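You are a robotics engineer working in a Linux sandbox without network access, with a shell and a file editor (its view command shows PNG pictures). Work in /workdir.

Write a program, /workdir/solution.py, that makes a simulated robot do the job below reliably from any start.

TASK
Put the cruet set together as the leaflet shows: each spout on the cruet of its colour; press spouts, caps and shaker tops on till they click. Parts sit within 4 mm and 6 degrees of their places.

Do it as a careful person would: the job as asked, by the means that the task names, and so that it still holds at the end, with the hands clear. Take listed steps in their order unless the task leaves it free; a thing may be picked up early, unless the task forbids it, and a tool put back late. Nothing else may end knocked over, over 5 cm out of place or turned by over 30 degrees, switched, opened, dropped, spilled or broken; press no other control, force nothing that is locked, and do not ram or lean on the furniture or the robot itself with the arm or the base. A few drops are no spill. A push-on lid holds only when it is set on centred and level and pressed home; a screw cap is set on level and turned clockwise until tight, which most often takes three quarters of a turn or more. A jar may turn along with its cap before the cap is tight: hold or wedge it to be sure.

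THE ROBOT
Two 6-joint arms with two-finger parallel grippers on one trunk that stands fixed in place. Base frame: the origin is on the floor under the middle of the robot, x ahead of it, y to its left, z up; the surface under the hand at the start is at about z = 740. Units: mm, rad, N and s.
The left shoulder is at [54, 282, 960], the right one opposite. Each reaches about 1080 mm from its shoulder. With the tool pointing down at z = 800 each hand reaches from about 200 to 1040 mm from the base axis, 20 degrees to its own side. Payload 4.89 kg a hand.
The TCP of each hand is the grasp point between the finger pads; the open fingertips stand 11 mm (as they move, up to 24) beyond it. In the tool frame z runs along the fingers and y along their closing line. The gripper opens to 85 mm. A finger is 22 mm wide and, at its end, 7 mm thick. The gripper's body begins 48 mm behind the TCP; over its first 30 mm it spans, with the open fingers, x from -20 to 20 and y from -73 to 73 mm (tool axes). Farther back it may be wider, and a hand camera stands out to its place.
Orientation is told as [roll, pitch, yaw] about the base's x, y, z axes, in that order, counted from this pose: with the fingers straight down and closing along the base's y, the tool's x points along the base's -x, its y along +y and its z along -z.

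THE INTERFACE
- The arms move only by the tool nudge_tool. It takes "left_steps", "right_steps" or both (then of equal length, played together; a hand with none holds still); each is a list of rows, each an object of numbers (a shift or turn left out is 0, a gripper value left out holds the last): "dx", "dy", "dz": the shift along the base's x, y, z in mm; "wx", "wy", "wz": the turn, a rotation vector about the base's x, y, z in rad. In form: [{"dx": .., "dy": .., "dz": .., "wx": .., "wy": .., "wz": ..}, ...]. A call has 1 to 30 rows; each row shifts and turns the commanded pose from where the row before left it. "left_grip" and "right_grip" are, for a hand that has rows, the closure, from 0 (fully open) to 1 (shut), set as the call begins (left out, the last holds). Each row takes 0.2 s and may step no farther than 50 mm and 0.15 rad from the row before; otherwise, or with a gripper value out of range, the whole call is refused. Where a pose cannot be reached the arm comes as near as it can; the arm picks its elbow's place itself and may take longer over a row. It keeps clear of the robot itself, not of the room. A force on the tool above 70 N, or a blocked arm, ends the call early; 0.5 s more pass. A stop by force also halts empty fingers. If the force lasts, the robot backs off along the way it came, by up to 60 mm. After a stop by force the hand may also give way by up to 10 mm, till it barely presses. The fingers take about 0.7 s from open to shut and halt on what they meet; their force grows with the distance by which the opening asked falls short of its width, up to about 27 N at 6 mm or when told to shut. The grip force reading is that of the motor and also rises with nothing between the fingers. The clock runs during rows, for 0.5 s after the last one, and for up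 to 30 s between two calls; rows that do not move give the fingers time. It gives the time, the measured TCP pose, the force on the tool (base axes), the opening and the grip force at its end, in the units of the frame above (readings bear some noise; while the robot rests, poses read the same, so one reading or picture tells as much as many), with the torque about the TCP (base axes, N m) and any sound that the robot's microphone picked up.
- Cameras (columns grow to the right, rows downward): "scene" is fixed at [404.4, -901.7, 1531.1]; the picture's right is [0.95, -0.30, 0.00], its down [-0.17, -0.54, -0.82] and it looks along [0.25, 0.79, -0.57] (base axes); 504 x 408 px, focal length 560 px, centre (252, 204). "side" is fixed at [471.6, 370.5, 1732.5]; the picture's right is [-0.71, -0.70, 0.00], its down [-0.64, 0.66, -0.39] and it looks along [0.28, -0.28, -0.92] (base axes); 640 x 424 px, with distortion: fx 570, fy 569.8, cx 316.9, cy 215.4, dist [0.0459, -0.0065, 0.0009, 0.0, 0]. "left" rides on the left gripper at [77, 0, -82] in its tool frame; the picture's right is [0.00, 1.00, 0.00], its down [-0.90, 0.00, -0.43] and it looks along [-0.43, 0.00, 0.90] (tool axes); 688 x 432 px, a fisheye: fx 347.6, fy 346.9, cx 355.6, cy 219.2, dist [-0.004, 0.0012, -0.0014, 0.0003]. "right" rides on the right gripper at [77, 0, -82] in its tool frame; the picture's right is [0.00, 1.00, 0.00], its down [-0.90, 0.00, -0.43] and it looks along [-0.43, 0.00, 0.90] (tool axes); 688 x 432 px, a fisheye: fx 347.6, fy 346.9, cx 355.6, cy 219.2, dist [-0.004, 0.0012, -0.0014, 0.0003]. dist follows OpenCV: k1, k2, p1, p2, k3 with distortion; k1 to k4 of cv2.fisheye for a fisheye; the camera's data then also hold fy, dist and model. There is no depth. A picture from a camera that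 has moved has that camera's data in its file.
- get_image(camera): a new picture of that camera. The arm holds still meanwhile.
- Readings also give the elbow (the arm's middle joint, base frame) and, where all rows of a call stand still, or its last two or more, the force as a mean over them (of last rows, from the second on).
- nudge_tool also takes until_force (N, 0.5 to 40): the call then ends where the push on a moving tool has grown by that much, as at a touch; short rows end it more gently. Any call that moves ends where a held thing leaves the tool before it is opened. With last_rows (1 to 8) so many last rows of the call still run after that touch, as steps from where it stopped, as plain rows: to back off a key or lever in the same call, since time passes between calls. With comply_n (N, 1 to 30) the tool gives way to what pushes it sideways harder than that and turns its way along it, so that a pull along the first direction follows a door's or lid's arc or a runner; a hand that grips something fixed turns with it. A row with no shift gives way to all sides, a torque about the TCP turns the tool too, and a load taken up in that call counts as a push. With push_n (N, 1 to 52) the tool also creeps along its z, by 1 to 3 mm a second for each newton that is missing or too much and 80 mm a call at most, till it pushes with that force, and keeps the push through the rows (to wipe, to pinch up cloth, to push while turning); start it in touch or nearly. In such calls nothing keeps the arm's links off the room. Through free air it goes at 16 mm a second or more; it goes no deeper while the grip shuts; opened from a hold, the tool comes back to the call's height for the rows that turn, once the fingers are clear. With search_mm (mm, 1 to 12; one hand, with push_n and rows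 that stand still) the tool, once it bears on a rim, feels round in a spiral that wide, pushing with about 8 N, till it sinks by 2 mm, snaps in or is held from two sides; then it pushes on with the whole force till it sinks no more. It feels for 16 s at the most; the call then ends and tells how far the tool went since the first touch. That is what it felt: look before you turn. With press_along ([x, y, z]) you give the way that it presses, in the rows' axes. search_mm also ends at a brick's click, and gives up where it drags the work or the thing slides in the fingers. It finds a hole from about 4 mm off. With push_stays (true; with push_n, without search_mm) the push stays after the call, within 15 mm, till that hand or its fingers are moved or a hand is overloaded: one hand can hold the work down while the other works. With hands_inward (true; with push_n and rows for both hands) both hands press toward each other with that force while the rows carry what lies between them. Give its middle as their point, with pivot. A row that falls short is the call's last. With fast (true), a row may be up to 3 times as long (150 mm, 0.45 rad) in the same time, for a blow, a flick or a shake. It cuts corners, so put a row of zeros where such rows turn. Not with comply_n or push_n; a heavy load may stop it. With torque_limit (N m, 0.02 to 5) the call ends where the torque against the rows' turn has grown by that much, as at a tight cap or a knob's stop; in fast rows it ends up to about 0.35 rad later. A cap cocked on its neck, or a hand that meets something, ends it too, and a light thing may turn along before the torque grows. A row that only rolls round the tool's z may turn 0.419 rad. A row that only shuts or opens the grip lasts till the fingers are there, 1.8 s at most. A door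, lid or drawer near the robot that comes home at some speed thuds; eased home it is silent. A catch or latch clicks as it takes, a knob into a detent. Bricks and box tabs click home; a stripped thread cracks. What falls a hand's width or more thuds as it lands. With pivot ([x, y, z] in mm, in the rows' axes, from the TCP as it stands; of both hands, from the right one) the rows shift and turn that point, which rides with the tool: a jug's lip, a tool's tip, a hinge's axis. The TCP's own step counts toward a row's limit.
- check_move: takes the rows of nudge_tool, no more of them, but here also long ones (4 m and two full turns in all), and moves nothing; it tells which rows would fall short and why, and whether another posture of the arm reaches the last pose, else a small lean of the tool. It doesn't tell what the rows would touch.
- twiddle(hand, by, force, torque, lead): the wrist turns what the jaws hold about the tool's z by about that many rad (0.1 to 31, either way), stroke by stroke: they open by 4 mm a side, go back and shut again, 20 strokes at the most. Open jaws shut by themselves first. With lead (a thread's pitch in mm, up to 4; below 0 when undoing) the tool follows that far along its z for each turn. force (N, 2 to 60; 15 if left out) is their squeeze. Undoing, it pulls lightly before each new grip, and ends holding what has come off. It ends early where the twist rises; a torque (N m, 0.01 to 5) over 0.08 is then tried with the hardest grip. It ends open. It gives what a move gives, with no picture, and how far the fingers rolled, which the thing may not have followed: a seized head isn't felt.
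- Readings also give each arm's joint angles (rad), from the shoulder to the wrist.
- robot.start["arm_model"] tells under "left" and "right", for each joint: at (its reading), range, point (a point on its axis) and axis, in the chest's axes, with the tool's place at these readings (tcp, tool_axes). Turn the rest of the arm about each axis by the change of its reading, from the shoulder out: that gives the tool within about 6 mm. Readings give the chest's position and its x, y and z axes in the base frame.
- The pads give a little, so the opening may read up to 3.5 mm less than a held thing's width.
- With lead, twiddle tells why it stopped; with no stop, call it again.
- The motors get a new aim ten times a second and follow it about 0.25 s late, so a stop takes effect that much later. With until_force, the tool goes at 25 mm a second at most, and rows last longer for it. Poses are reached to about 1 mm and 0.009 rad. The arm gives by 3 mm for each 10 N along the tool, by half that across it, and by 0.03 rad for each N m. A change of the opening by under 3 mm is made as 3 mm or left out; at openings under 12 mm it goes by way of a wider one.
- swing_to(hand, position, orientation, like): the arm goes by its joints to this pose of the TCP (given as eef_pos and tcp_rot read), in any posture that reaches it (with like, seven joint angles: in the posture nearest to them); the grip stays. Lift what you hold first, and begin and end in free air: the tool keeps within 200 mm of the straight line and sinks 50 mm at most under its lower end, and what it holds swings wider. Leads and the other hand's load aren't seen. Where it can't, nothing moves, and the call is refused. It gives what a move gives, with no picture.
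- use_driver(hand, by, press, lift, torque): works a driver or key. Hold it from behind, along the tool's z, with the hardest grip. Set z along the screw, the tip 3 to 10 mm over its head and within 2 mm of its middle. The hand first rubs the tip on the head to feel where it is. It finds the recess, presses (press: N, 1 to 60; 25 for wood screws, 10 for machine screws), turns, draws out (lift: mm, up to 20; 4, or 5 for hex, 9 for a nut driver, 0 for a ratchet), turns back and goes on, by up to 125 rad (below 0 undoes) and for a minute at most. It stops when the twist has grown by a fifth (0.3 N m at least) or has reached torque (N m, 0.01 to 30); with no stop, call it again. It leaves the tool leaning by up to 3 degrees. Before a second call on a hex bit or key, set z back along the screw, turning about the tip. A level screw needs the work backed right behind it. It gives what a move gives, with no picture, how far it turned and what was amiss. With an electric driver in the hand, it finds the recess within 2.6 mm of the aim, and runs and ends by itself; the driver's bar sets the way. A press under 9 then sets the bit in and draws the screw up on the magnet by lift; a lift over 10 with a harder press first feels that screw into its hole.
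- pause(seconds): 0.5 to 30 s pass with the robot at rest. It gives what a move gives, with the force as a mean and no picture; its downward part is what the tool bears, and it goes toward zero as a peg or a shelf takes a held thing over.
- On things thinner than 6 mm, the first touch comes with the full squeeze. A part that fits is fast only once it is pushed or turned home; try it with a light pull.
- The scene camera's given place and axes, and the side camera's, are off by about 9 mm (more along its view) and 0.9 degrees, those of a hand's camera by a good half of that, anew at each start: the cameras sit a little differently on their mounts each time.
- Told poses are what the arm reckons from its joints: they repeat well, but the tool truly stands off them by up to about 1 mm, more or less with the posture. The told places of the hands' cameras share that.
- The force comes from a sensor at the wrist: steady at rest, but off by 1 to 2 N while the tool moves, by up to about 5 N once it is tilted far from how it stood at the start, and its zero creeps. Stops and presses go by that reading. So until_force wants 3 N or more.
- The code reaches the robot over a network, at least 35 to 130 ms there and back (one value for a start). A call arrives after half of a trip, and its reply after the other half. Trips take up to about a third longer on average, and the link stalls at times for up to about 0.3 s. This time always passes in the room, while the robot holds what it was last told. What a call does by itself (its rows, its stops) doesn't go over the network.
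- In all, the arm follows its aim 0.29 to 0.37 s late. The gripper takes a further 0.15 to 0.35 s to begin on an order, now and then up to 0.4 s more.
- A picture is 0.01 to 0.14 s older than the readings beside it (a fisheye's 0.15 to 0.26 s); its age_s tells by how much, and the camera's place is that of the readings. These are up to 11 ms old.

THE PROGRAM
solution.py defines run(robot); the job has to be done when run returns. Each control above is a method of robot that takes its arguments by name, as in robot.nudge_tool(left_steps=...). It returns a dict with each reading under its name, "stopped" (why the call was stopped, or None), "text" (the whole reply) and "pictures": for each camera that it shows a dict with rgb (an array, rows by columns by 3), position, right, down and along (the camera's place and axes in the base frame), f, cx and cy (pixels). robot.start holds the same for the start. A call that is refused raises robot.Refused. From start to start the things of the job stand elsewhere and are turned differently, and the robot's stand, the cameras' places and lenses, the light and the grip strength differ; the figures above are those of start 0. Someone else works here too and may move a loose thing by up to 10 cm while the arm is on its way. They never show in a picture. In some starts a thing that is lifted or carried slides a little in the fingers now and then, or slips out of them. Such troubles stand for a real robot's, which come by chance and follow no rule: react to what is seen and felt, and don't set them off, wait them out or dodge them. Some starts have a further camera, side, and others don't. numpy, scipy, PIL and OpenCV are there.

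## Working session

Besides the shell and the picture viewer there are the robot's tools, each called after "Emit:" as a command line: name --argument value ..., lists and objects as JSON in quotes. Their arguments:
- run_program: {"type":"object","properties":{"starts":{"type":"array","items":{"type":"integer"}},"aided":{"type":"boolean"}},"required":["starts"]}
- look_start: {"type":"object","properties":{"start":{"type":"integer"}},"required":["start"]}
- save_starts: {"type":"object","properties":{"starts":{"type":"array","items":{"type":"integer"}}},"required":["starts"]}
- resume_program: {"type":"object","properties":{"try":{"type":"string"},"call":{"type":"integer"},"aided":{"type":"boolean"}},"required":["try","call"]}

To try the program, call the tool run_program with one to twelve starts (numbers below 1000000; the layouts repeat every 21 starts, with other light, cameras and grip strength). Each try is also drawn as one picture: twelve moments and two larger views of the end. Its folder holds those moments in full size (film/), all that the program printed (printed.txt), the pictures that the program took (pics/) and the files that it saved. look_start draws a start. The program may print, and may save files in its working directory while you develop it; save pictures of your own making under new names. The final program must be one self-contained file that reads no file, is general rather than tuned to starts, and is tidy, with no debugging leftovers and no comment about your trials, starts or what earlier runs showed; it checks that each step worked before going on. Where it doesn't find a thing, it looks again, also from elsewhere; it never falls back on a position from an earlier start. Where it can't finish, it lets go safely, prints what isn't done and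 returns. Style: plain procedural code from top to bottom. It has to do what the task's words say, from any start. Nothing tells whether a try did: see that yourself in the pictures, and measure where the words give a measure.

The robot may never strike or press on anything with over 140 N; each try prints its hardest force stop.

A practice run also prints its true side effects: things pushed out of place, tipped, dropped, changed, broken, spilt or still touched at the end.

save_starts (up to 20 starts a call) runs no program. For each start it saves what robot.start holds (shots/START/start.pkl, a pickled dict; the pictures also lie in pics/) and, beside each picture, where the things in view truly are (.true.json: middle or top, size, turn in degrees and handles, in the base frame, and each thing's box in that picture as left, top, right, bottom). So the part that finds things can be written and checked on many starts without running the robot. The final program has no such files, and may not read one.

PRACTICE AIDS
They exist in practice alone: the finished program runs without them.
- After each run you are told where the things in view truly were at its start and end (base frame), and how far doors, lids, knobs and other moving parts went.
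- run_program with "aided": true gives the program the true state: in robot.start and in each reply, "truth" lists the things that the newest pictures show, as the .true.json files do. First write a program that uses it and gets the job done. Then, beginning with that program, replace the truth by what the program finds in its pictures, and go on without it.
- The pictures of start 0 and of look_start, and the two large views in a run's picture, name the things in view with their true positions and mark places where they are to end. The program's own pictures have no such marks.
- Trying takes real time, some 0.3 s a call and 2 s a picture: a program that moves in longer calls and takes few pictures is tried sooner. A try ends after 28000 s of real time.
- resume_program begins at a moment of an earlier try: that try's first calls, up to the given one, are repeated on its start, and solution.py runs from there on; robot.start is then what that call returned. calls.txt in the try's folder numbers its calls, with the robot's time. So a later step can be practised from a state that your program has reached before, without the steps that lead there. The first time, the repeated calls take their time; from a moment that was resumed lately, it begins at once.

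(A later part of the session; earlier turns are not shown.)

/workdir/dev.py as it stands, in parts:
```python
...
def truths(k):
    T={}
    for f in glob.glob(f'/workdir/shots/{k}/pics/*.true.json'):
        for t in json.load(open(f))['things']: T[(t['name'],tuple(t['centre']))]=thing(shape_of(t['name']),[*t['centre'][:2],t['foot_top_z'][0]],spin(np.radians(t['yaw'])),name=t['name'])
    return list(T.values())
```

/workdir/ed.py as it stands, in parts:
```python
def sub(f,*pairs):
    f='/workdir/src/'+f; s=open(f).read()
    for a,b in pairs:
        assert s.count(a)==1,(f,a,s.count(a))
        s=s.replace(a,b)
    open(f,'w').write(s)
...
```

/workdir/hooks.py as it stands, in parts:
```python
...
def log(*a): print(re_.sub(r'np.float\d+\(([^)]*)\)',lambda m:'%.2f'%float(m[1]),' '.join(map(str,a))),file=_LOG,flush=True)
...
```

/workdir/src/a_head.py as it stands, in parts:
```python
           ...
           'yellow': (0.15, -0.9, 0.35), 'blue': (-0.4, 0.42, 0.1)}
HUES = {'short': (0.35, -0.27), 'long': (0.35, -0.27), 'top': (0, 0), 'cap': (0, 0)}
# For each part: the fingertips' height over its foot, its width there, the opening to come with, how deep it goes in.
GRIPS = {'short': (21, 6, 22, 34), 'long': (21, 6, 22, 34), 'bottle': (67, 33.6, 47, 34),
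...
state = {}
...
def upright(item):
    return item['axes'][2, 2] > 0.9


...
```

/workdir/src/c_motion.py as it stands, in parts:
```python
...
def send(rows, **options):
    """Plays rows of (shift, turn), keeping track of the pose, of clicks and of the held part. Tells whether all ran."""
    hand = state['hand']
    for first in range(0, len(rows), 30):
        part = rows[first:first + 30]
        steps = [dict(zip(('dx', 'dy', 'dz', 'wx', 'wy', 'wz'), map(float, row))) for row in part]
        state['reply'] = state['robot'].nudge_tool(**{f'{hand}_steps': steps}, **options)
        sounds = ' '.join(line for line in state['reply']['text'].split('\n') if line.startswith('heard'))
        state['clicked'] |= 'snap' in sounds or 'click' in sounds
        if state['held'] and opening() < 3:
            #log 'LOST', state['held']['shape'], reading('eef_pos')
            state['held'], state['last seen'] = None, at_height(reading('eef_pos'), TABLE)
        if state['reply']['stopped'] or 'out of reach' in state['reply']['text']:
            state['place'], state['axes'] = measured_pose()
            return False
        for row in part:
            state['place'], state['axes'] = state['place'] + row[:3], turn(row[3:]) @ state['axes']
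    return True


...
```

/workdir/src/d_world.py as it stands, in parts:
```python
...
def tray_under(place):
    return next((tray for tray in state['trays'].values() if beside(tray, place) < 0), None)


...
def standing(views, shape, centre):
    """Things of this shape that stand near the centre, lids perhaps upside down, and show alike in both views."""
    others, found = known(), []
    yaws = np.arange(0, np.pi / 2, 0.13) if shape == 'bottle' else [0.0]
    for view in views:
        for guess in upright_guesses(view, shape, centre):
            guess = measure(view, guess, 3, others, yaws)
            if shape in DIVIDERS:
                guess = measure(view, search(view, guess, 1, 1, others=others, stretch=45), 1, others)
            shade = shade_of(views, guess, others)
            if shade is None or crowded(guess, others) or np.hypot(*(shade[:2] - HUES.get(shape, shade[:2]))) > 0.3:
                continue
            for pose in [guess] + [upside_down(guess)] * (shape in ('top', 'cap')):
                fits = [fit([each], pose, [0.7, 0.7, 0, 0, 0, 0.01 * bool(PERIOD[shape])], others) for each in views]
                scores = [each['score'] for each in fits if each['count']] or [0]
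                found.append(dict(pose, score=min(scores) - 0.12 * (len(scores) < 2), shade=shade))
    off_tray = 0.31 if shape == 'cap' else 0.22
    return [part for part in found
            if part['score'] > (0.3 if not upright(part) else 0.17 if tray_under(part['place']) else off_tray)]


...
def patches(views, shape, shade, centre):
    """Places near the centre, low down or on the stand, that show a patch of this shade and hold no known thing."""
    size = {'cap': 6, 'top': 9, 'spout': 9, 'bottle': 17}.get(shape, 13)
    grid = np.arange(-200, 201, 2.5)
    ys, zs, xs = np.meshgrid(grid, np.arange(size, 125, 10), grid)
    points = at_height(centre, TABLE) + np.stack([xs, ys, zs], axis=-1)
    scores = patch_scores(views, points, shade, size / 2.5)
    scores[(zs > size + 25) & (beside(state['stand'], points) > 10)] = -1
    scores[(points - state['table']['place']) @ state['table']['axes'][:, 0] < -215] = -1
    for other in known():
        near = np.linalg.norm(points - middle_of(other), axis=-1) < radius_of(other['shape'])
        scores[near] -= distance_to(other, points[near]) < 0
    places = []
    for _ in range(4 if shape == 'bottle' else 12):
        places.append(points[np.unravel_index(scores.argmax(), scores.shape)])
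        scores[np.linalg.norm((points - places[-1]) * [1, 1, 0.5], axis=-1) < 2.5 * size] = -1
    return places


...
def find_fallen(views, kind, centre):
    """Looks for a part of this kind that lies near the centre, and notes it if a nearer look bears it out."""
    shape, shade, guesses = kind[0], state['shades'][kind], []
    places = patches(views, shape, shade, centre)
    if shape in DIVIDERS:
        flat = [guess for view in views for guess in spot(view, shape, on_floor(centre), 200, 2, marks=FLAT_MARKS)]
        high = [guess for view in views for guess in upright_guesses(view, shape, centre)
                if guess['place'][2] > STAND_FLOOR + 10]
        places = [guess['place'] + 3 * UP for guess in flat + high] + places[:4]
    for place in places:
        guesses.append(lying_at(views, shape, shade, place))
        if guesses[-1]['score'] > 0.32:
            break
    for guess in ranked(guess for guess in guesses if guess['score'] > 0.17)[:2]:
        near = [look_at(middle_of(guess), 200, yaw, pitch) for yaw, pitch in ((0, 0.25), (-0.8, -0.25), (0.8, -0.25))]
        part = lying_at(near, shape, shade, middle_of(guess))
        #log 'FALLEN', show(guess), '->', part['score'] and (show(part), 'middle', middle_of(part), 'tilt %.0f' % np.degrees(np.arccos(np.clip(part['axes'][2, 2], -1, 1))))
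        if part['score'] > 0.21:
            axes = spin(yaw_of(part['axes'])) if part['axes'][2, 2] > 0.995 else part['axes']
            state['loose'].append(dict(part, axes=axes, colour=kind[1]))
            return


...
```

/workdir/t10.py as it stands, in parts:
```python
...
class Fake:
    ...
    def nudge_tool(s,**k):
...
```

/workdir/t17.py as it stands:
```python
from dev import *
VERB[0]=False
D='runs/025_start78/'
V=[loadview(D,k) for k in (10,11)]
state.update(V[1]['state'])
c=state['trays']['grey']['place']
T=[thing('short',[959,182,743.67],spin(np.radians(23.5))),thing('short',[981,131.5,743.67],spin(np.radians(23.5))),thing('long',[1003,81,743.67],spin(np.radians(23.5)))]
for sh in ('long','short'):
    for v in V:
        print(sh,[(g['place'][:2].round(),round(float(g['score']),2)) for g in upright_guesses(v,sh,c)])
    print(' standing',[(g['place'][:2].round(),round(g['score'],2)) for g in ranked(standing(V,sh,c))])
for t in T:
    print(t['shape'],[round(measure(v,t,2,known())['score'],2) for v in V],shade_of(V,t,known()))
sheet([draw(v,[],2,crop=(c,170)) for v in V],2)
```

```bash
cd /workdir && grep -A5 "^RESCUE" runs/025_start78/log.txt | grep -v "VIEW\|fallen?" | cut -c1-190; grep -A5 "^RESCUE" runs/021_start5[35]/log.txt | grep -v "VIEW\|fallen?" | cut -c22-200 | tail -12; grep -n -B8 "^FALLEN long \[623" runs/025_start78/log.txt | grep VIEW | tail -1; grep -n "VIEW\|^RESCUE" runs/025_start78/log.txt | grep -B1 RESCUE | cut -c1-40
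```

```text
RESCUE (array([606.43, -30.84, 766.2 ]), array([-0.02, -0.3 , -0.85]), {'pitch': 0.0, 'width': 34, 'wide': 44, 'cost': 3.96})
  #233 t=596.5 n=14 d=[  7.6   8.4 -85.4] {'left_grip': 0.48} p=[607.2,-32.0,790.8] F=[-0.5,0.4,0.0] w=44.1 
  #234 t=598.4 n=4 d=[  0.    0.  -24.5] {'until_force': 7} p=[608.1,-31.3,770.7] F=[1.6,0.8,2.1] w=43.7 stopped in row 4: TOUCH
  #235 t=600.0 n=1 d=[0. 0. 0.] {'left_grip': 1.0} p=[607.6,-31.2,771.6] F=[-0.3,1.6,3.0] w=0.0 
  #236 t=601.4 n=1 d=[0. 0. 0.] {'left_grip': 0.48} p=[607.3,-31.4,770.6] F=[-0.4,0.0,0.2] w=44.1 
  #237 t=602.9 n=4 d=[ 0.  0. 30.]  p=[607.1,-31.2,800.6] F=[-0.5,-0.2,0.4] w=44.1 
--
RESCUE (array([609.78, -50.23, 767.15]), array([-0.06,  0.29, -0.78]), {'pitch': 0.0, 'width': 34, 'wide': 54, 'cost': 0.93})
  #326 t=976.0 n=14 d=[ 19.1  -1.5 -84.1] {'left_grip': 0.37} p=[609.5,-50.8,791.9] F=[0.5,-1.9,-0.9] w=54.4 
  #327 t=977.8 n=4 d=[  0.    0.  -24.6] {'until_force': 7} p=[609.7,-50.5,767.7] F=[0.4,-1.5,-0.8] w=54.4 
  #328 t=983.6 n=1 d=[0. 0. 0.] {'left_grip': 1.0} p=[609.4,-51.4,768.8] F=[0.0,-3.5,1.7] w=36.8 
LOST long [610.1 -50.5 797.7]
  #329 t=985.1 n=4 d=[ 0.  0. 30.]  p=[610.1,-50.5,797.7] F=[0.3,-1.5,-1.1] w=0.0 
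--
RESCUE (array([602.31, -57.18, 768.34]), array([-0.11,  0.3 , -0.76]), {'pitch': 0.0, 'width': 34, 'wide': 44, 'cost': 6.01})
  #340 t=1040.3 n=14 d=[ 19.5  -0.7 -81.8] {'left_grip': 0.48} p=[602.1,-57.4,794.7] F=[0.9,-1.2,-0.2] w=43.7 
  #341 t=1042.1 n=4 d=[  0.    0.  -25.9] {'until_force': 7} p=[602.4,-57.3,767.9] F=[-0.1,-1.8,-0.8] w=43.7 
  #342 t=1047.9 n=1 d=[0. 0. 0.] {'left_grip': 1.0} p=[602.1,-58.0,769.0] F=[0.0,-4.1,2.5] w=36.8 
LOST long [602.4 -57.3 798. ]
  #343 t=1049.4 n=4 d=[ 0.  0. 30.]  p=[602.4,-57.3,798.0] F=[0.3,-1.3,-1.0] w=0.0 
--
RESCUE (array([596.68, -66.03, 773.11]), array([-0.15,  0.31, -0.73]), {'pitch': 0.0, 'width': 34, 'wide': 44, 'cost': 11.08})
  #354 t=1103.8 n=14 d=[ 21.5  -0.2 -80.5] {'left_grip': 0.48} p=[596.8,-65.9,795.2] F=[0.5,-1.0,-0.3] w=44.3 
  #355 t=1105.5 n=3 d=[  0.    0.  -22.2] {'until_force': 7} p=[596.1,-65.6,773.2] F=[1.0,-0.8,-0.9] w=44.3 
  #356 t=1107.2 n=1 d=[0. 0. 0.] {'left_grip': 1.0} p=[596.1,-66.7,774.4] F=[-1.9,-1.6,0.6] w=4.0 
  #357 t=1108.8 n=1 d=[0. 0. 0.] {'left_grip': 0.48} p=[596.6,-66.0,773.4] F=[1.2,-0.2,1.2] w=44.1 
  #358 t=1110.4 n=4 d=[ 0.  0. 30.]  p=[595.8,-66.0,803.1] F=[0.9,-1.2,-0.4] w=44.1 
txt-  #266 t=841.3 n=29 d=[  4.9   9.1 -66.6] {'left_grip': 0.37} p=[901.6,289.1,810.2] F=[0.3,-1.3,0.3] w=54.5 
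txt-  #267 t=843.7 n=6 d=[  0.    0.  -43.9] {'until_force': 7} p=[901.3,289.4,766.0] F=[-0.6,-0.3,0.9] w=53.9 
txt-  #268 t=846.2 n=1 d=[0. 0. 0.] {'left_grip': 1.0} p=[901.3,289.4,766.4] F=[-0.4,-0.5,1.1] w=33.9 
txt-  #269 t=847.7 n=4 d=[ 0.  0. 30.]  p=[901.7,289.3,796.3] F=[0.4,-0.5,-0.4] w=33.9 
txt-  #271 t=857.2 n=40 d=[-451.7 -278.9  334.8]  p=[449.5,10.0,1129.0] F=[-0.1,-0.9,-0.5] w=33.9 

txt:RESCUE (array([529.75, 517.21, 786.45]), array([-0.06,  0.02, -1.84]), {'pitch': 0.0, 'width': 34, 'wide': 44, 'cost': 0.63})
txt-  #274 t=633.4 n=29 d=[  5.2  11.5 -41.2] {'left_grip': 0.48} p=[529.7,516.2,839.3] F=[0.0,0.0,0.4] w=44.5 
txt-  #275 t=636.2 n=7 d=[  0.    0.  -52.6] {'until_force': 7} p=[530.2,516.3,787.1] F=[0.0,-0.3,0.4] w=44.5 
txt-  #276 t=638.3 n=1 d=[0. 0. 0.] {'left_grip': 1.0} p=[530.1,516.3,787.1] F=[0.1,0.0,0.5] w=34.0 
txt-  #277 t=639.9 n=4 d=[ 0.  0. 30.]  p=[529.7,516.1,816.6] F=[-0.3,-0.6,-0.7] w=34.0 
txt-  #278 t=644.6 n=20 d=[ -79.8 -505.2  310.8]  p=[450.2,11.4,1127.8] F=[-0.6,1.8,-0.1] w=34.0 
676-  #232 VIEW 81
676:  #232 VIEW 81
685:RESCUE (array([606.43, -30.84, 766.2
--
1197:  #325 VIEW 120
1206:RESCUE (array([609.78, -50.23, 767.
--
1275:  #339 VIEW 125
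1284:RESCUE (array([602.31, -57.18, 768.
--
1353:  #353 VIEW 130
1362:RESCUE (array([596.68, -66.03, 773.
```

```bash
cd /workdir && python3 - <<'E'
from ed import *
sub('a_head.py',
("HUES = {'short': (0.35, -0.27), 'long': (0.35, -0.27), 'top': (0, 0), 'cap': (0, 0)}\n",
 "HUES = {'short': (0.43, -0.37), 'long': (0.43, -0.37), 'top': (0, 0), 'cap': (0, 0)}\n"))
sub('d_world.py',
("""    off_tray = 0.31 if shape == 'cap' else 0.22
    return [part for part in found
            if part['score'] > (0.3 if not upright(part) else 0.17 if tray_under(part['place']) else off_tray)]
""","""    on_tray, off_tray = {'long': (0.26, 0.26), 'cap': (0.17, 0.31)}.get(shape, (0.17, 0.22))
    return [part for part in found
            if part['score'] > (0.3 if not upright(part) else on_tray if tray_under(part['place']) else off_tray)]
"""),
("for _ in range(4 if shape == 'bottle' else 12):","for _ in range(8 if shape == 'bottle' else 12):"),
("if guess['score'] > 0.17)[:2]:","if guess['score'] > 0.15)[:2]:"),
("        if part['score'] > 0.21:\n","        if part['score'] > (0.1 if shape == 'bottle' else 0.165):\n"))
sub('c_motion.py',
("""        state['reply'] = state['robot'].nudge_tool(**{f'{hand}_steps': steps}, **options)
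        sounds = ' '.join(line for line in state['reply']['text'].split('\\n') if line.startswith('heard'))
        state['clicked'] |= 'snap' in sounds or 'click' in sounds
""","""        state['reply'] = reply = state['robot'].nudge_tool(**{f'{hand}_steps': steps}, **options)
        sounds = ' '.join(line for line in reply['text'].split('\\n') if line.startswith('heard'))
        state['clicked'] |= 'snap' in sounds or 'click' in sounds
        if 'left the tool' in reply['text']:
            state['reply'] = state['robot'].pause(seconds=1.0)
"""),
("        if state['reply']['stopped'] or 'out of reach' in state['reply']['text']:","        if reply['stopped'] or 'out of reach' in reply['text']:"))
E
sed -i 's/^sheet.*//' t17.py; python3 t17.py | grep -v "^short \[(\|^long \[("; grep -n "truth" t14.py
```

```text
 standing [(array([1002.,   82.]), 0.39), (array([1003.,   82.]), 0.39)]
 standing [(array([981., 133.]), 0.41), (array([981., 132.]), 0.41), (array([959., 183.]), 0.4), (array([973.,  69.]), 0.21), (array([977.,  71.]), 0.19), (array([1027.,   93.]), 0.19), (array([954., 188.]), 0.18), (array([1022.,   90.]), 0.18)]
short [0.42, 0.4] [ 0.38 -0.27  0.03]
short [0.41, 0.41] [ 0.44 -0.2  -0.22]
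long [0.39, 0.41] [ 0.46 -0.44  0.18]
1:# offline re-run of the first two surveys of logged runs: compares the parts found with the truth
12:    T={(t['name'],tuple(t['centre'])):t for v in V for t in (v['truth'] or []) if 'stand' not in t['name']}
```

```bash
cd /workdir && python3 - <<'E'
s=open('t14.py').read()
s=s.replace("""    T={(t['name'],tuple(t['centre'])):t for v in V for t in (v['truth'] or []) if 'stand' not in t['name']}
""","""    T={t['name']+str(t['place']):dict(name=t['name'],centre=t['place']) for t in truths(int(D.split('start')[1][:-1])%21) if 'stand' not in t['name']}
""")
open('t14.py','w').write(s)
E
(python3 t14.py 024 018 > o0.txt 2>&1 &) ; python3 t14.py 025 > o1.txt 2>&1; sleep 100; cat o0.txt o1.txt | sed "s/'//g"
```

```text
018_start37 19 15 [] min {short: 0.32, long: 0.38, bottle: 0.25, top: 0.34, spout: 0.28, cap: 0.35} 7s
018_start42 19 15 [] min {short: 0.39, long: 0.42, bottle: 0.31, top: 0.36, spout: 0.29, cap: 0.37} 7s
018_start43 19 15 [] min {short: 0.38, long: 0.43, bottle: 0.27, top: 0.21, spout: 0.32, cap: 0.41} 7s
018_start45 19 15 [] min {short: 0.39, long: 0.42, bottle: 0.27, top: 0.18, spout: 0.29, cap: 0.43} 7s
018_start46 19 15 [] min {short: 0.29, long: 0.33, bottle: 0.25, top: 0.3, spout: 0.3, cap: 0.33} 7s
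018_start47 19 15 [] min {short: 0.45, long: 0.44, bottle: 0.31, top: 0.4, spout: 0.29, cap: 0.3} 6s
018_start48 19 15 [] min {short: 0.4, long: 0.43, bottle: 0.28, top: 0.33, spout: 0.19, cap: 0.34} 7s
018_start50 19 15 [] min {short: 0.43, long: 0.45, bottle: 0.31, top: 0.36, spout: 0.29, cap: 0.32} 7s
024_start58 19 15 [] min {short: 0.46, long: 0.51, bottle: 0.33, top: 0.33, spout: 0.25, cap: 0.34} 7s
024_start59 19 15 [] min {short: 0.44, long: 0.46, bottle: 0.28, top: 0.25, spout: 0.23, cap: 0.32} 6s
024_start60 19 15 [] min {short: 0.36, long: 0.42, bottle: 0.3, top: 0.21, spout: 0.24, cap: 0.39} 7s
024_start61 19 15 [] min {short: 0.37, long: 0.43, bottle: 0.3, top: 0.21, spout: 0.27, cap: 0.35} 7s
024_start63 19 15 [] min {short: 0.44, long: 0.47, bottle: 0.27, top: 0.33, spout: 0.25, cap: 0.25} 7s
024_start64 19 15 [] min {short: 0.34, long: 0.39, bottle: 0.33, top: 0.37, spout: 0.27, cap: 0.39} 7s
024_start65 19 15 [] min {short: 0.37, long: 0.37, bottle: 0.29, top: 0.51, spout: 0.23, cap: 0.36} 7s
024_start66 19 15 [] min {short: 0.35, long: 0.44, bottle: 0.26, top: 0.34, spout: 0.26, cap: 0.33} 7s
025_start67 19 15 [] min {short: 0.3, long: 0.38, bottle: 0.27, top: 0.2, spout: 0.28, cap: 0.32} 7s
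025_start68 19 15 [] min {short: 0.42, long: 0.43, bottle: 0.28, top: 0.37, spout: 0.28, cap: 0.33} 7s
025_start69 19 15 [] min {short: 0.41, long: 0.46, bottle: 0.28, top: 0.46, spout: 0.28, cap: 0.34} 7s
025_start70 19 15 [] min {short: 0.43, long: 0.43, bottle: 0.26, top: 0.43, spout: 0.26, cap: 0.35} 7s
025_start71 19 15 [] min {short: 0.36, long: 0.37, bottle: 0.26, top: 0.27, spout: 0.25, cap: 0.35} 7s
025_start72 19 15 [] min {short: 0.3, long: 0.4, bottle: 0.29, top: 0.31, spout: 0.22, cap: 0.32} 7s
025_start73 19 15 [] min {short: 0.28, long: 0.35, bottle: 0.24, top: 0.31, spout: 0.28, cap: 0.34} 7s
025_start74 19 15 [] min {short: 0.33, long: 0.35, bottle: 0.25, top: 0.38, spout: 0.23, cap: 0.31} 7s
025_start75 19 15 [] min {short: 0.35, long: 0.37, bottle: 0.28, top: 0.3, spout: 0.25, cap: 0.33} 7s
025_start76 19 15 [] min {short: 0.39, long: 0.41, bottle: 0.29, top: 0.23, spout: 0.28, cap: 0.36} 6s
025_start77 19 15 [] min {short: 0.44, long: 0.48, bottle: 0.29, top: 0.29, spout: 0.31, cap: 0.24} 7s
025_start78 19 15 [] min {short: 0.4, long: 0.39, bottle: 0.3, top: 0.25, spout: 0.24, cap: 0.3} 7s
```

```bash
cd /workdir; python3 - <<'E'
import glob,re,collections,numpy as np
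n=collections.Counter()
for f in sorted(glob.glob('runs/01[38]_*/log.txt')+glob.glob('runs/02[45]_*/log.txt')):
    out=[];name=''
    for l in open(f):
        if l.startswith('====='): name=l[6:].strip(); n[name.split()[-1]]+=1
        m=re.match(r'HELD (\S+) n \d+ \[([^\]]*)\]',l)
        if m:
            d=np.array(m[2].split(),float)
            if abs(d[2])>1.5 and float(m[1])>0.17: out.append(f"{name} {d[2]:.1f}")
        if l.startswith(('LOST','NOTE')): out.append(name+' '+l.strip()[:22].upper())
    if out: print(f[5:16],'; '.join(out)[:300])
print(n)
E
```

```text
013_start37 black bottle -3.3; white bottle -3.3; brown bottle -3.5; blue bottle -3.3; yellow bottle LOST BOTTLE [ 595.8 -1; yellow bottle -3.0; red bottle LOST BOTTLE [739.  133
013_start40 brown spout -3.4
013_start49 short divider 1 LOST SHORT [914.4 444.; brown spout -2.9; red spout -4.3
018_start37 yellow bottle 2.1
018_start42 red bottle LOST BOTTLE [767.3 153
018_start48 white bottle NOTE NARROWER HOLD 27.; white bottle -2.9
025_start67 brown bottle LOST BOTTLE [500.4 375; red spout cap -2.0
025_start70 brown bottle NOTE NARROWER HOLD 22.; brown bottle LOST BOTTLE [813.9 133; brown bottle LOST BOTTLE [709.3  -5
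025_start73 black bottle LOST BOTTLE [652.9   8
025_start74 yellow bottle 1.6; red bottle 1.6
025_start78 long divider LOST LONG [610.1 -50.5; long divider LOST LONG [602.4 -57.3
Counter({'bottle': 223, 'spout': 140, 'cap': 135, 'top': 74, '1': 40, '2': 40, 'divider': 39, 'end': 28})
```

```bash
cd /workdir && wc -l src/*.py && ls
```

```text
  170 src/a_head.py
  347 src/b_vision.py
  160 src/c_motion.py
  309 src/d_world.py
  630 src/e_hands.py
 1616 total
build.py
dev.py
digest.py
drops.py
ed.py
exp1.py
exp2.py
exp3.py
exp4.py
exp5.py
exp6.py
exp7.py
fine0.pkl
fine1.pkl
he0.npy
he6.npy
hooks.py
inhand.py
kin.py
lib0.py
meas.py
mont.py
o0.txt
o1.txt
pics
pressstat.py
reach.py
reach2.py
runs
shots
solution.py
solution_0020.py
src
src_0013
src_0018
src_0020
src_0022
start0
summ.py
t1.py
t10.py
t11.py
t12.py
t13.py
t14.py
t15.py
t16.py
t17.py
t18.py
t19.py
t2.py
t3.py
t4.py
t5.py
t6.py
t7.py
t8.py
t9.py
tr.py
tune.py
v
vis0.py
```

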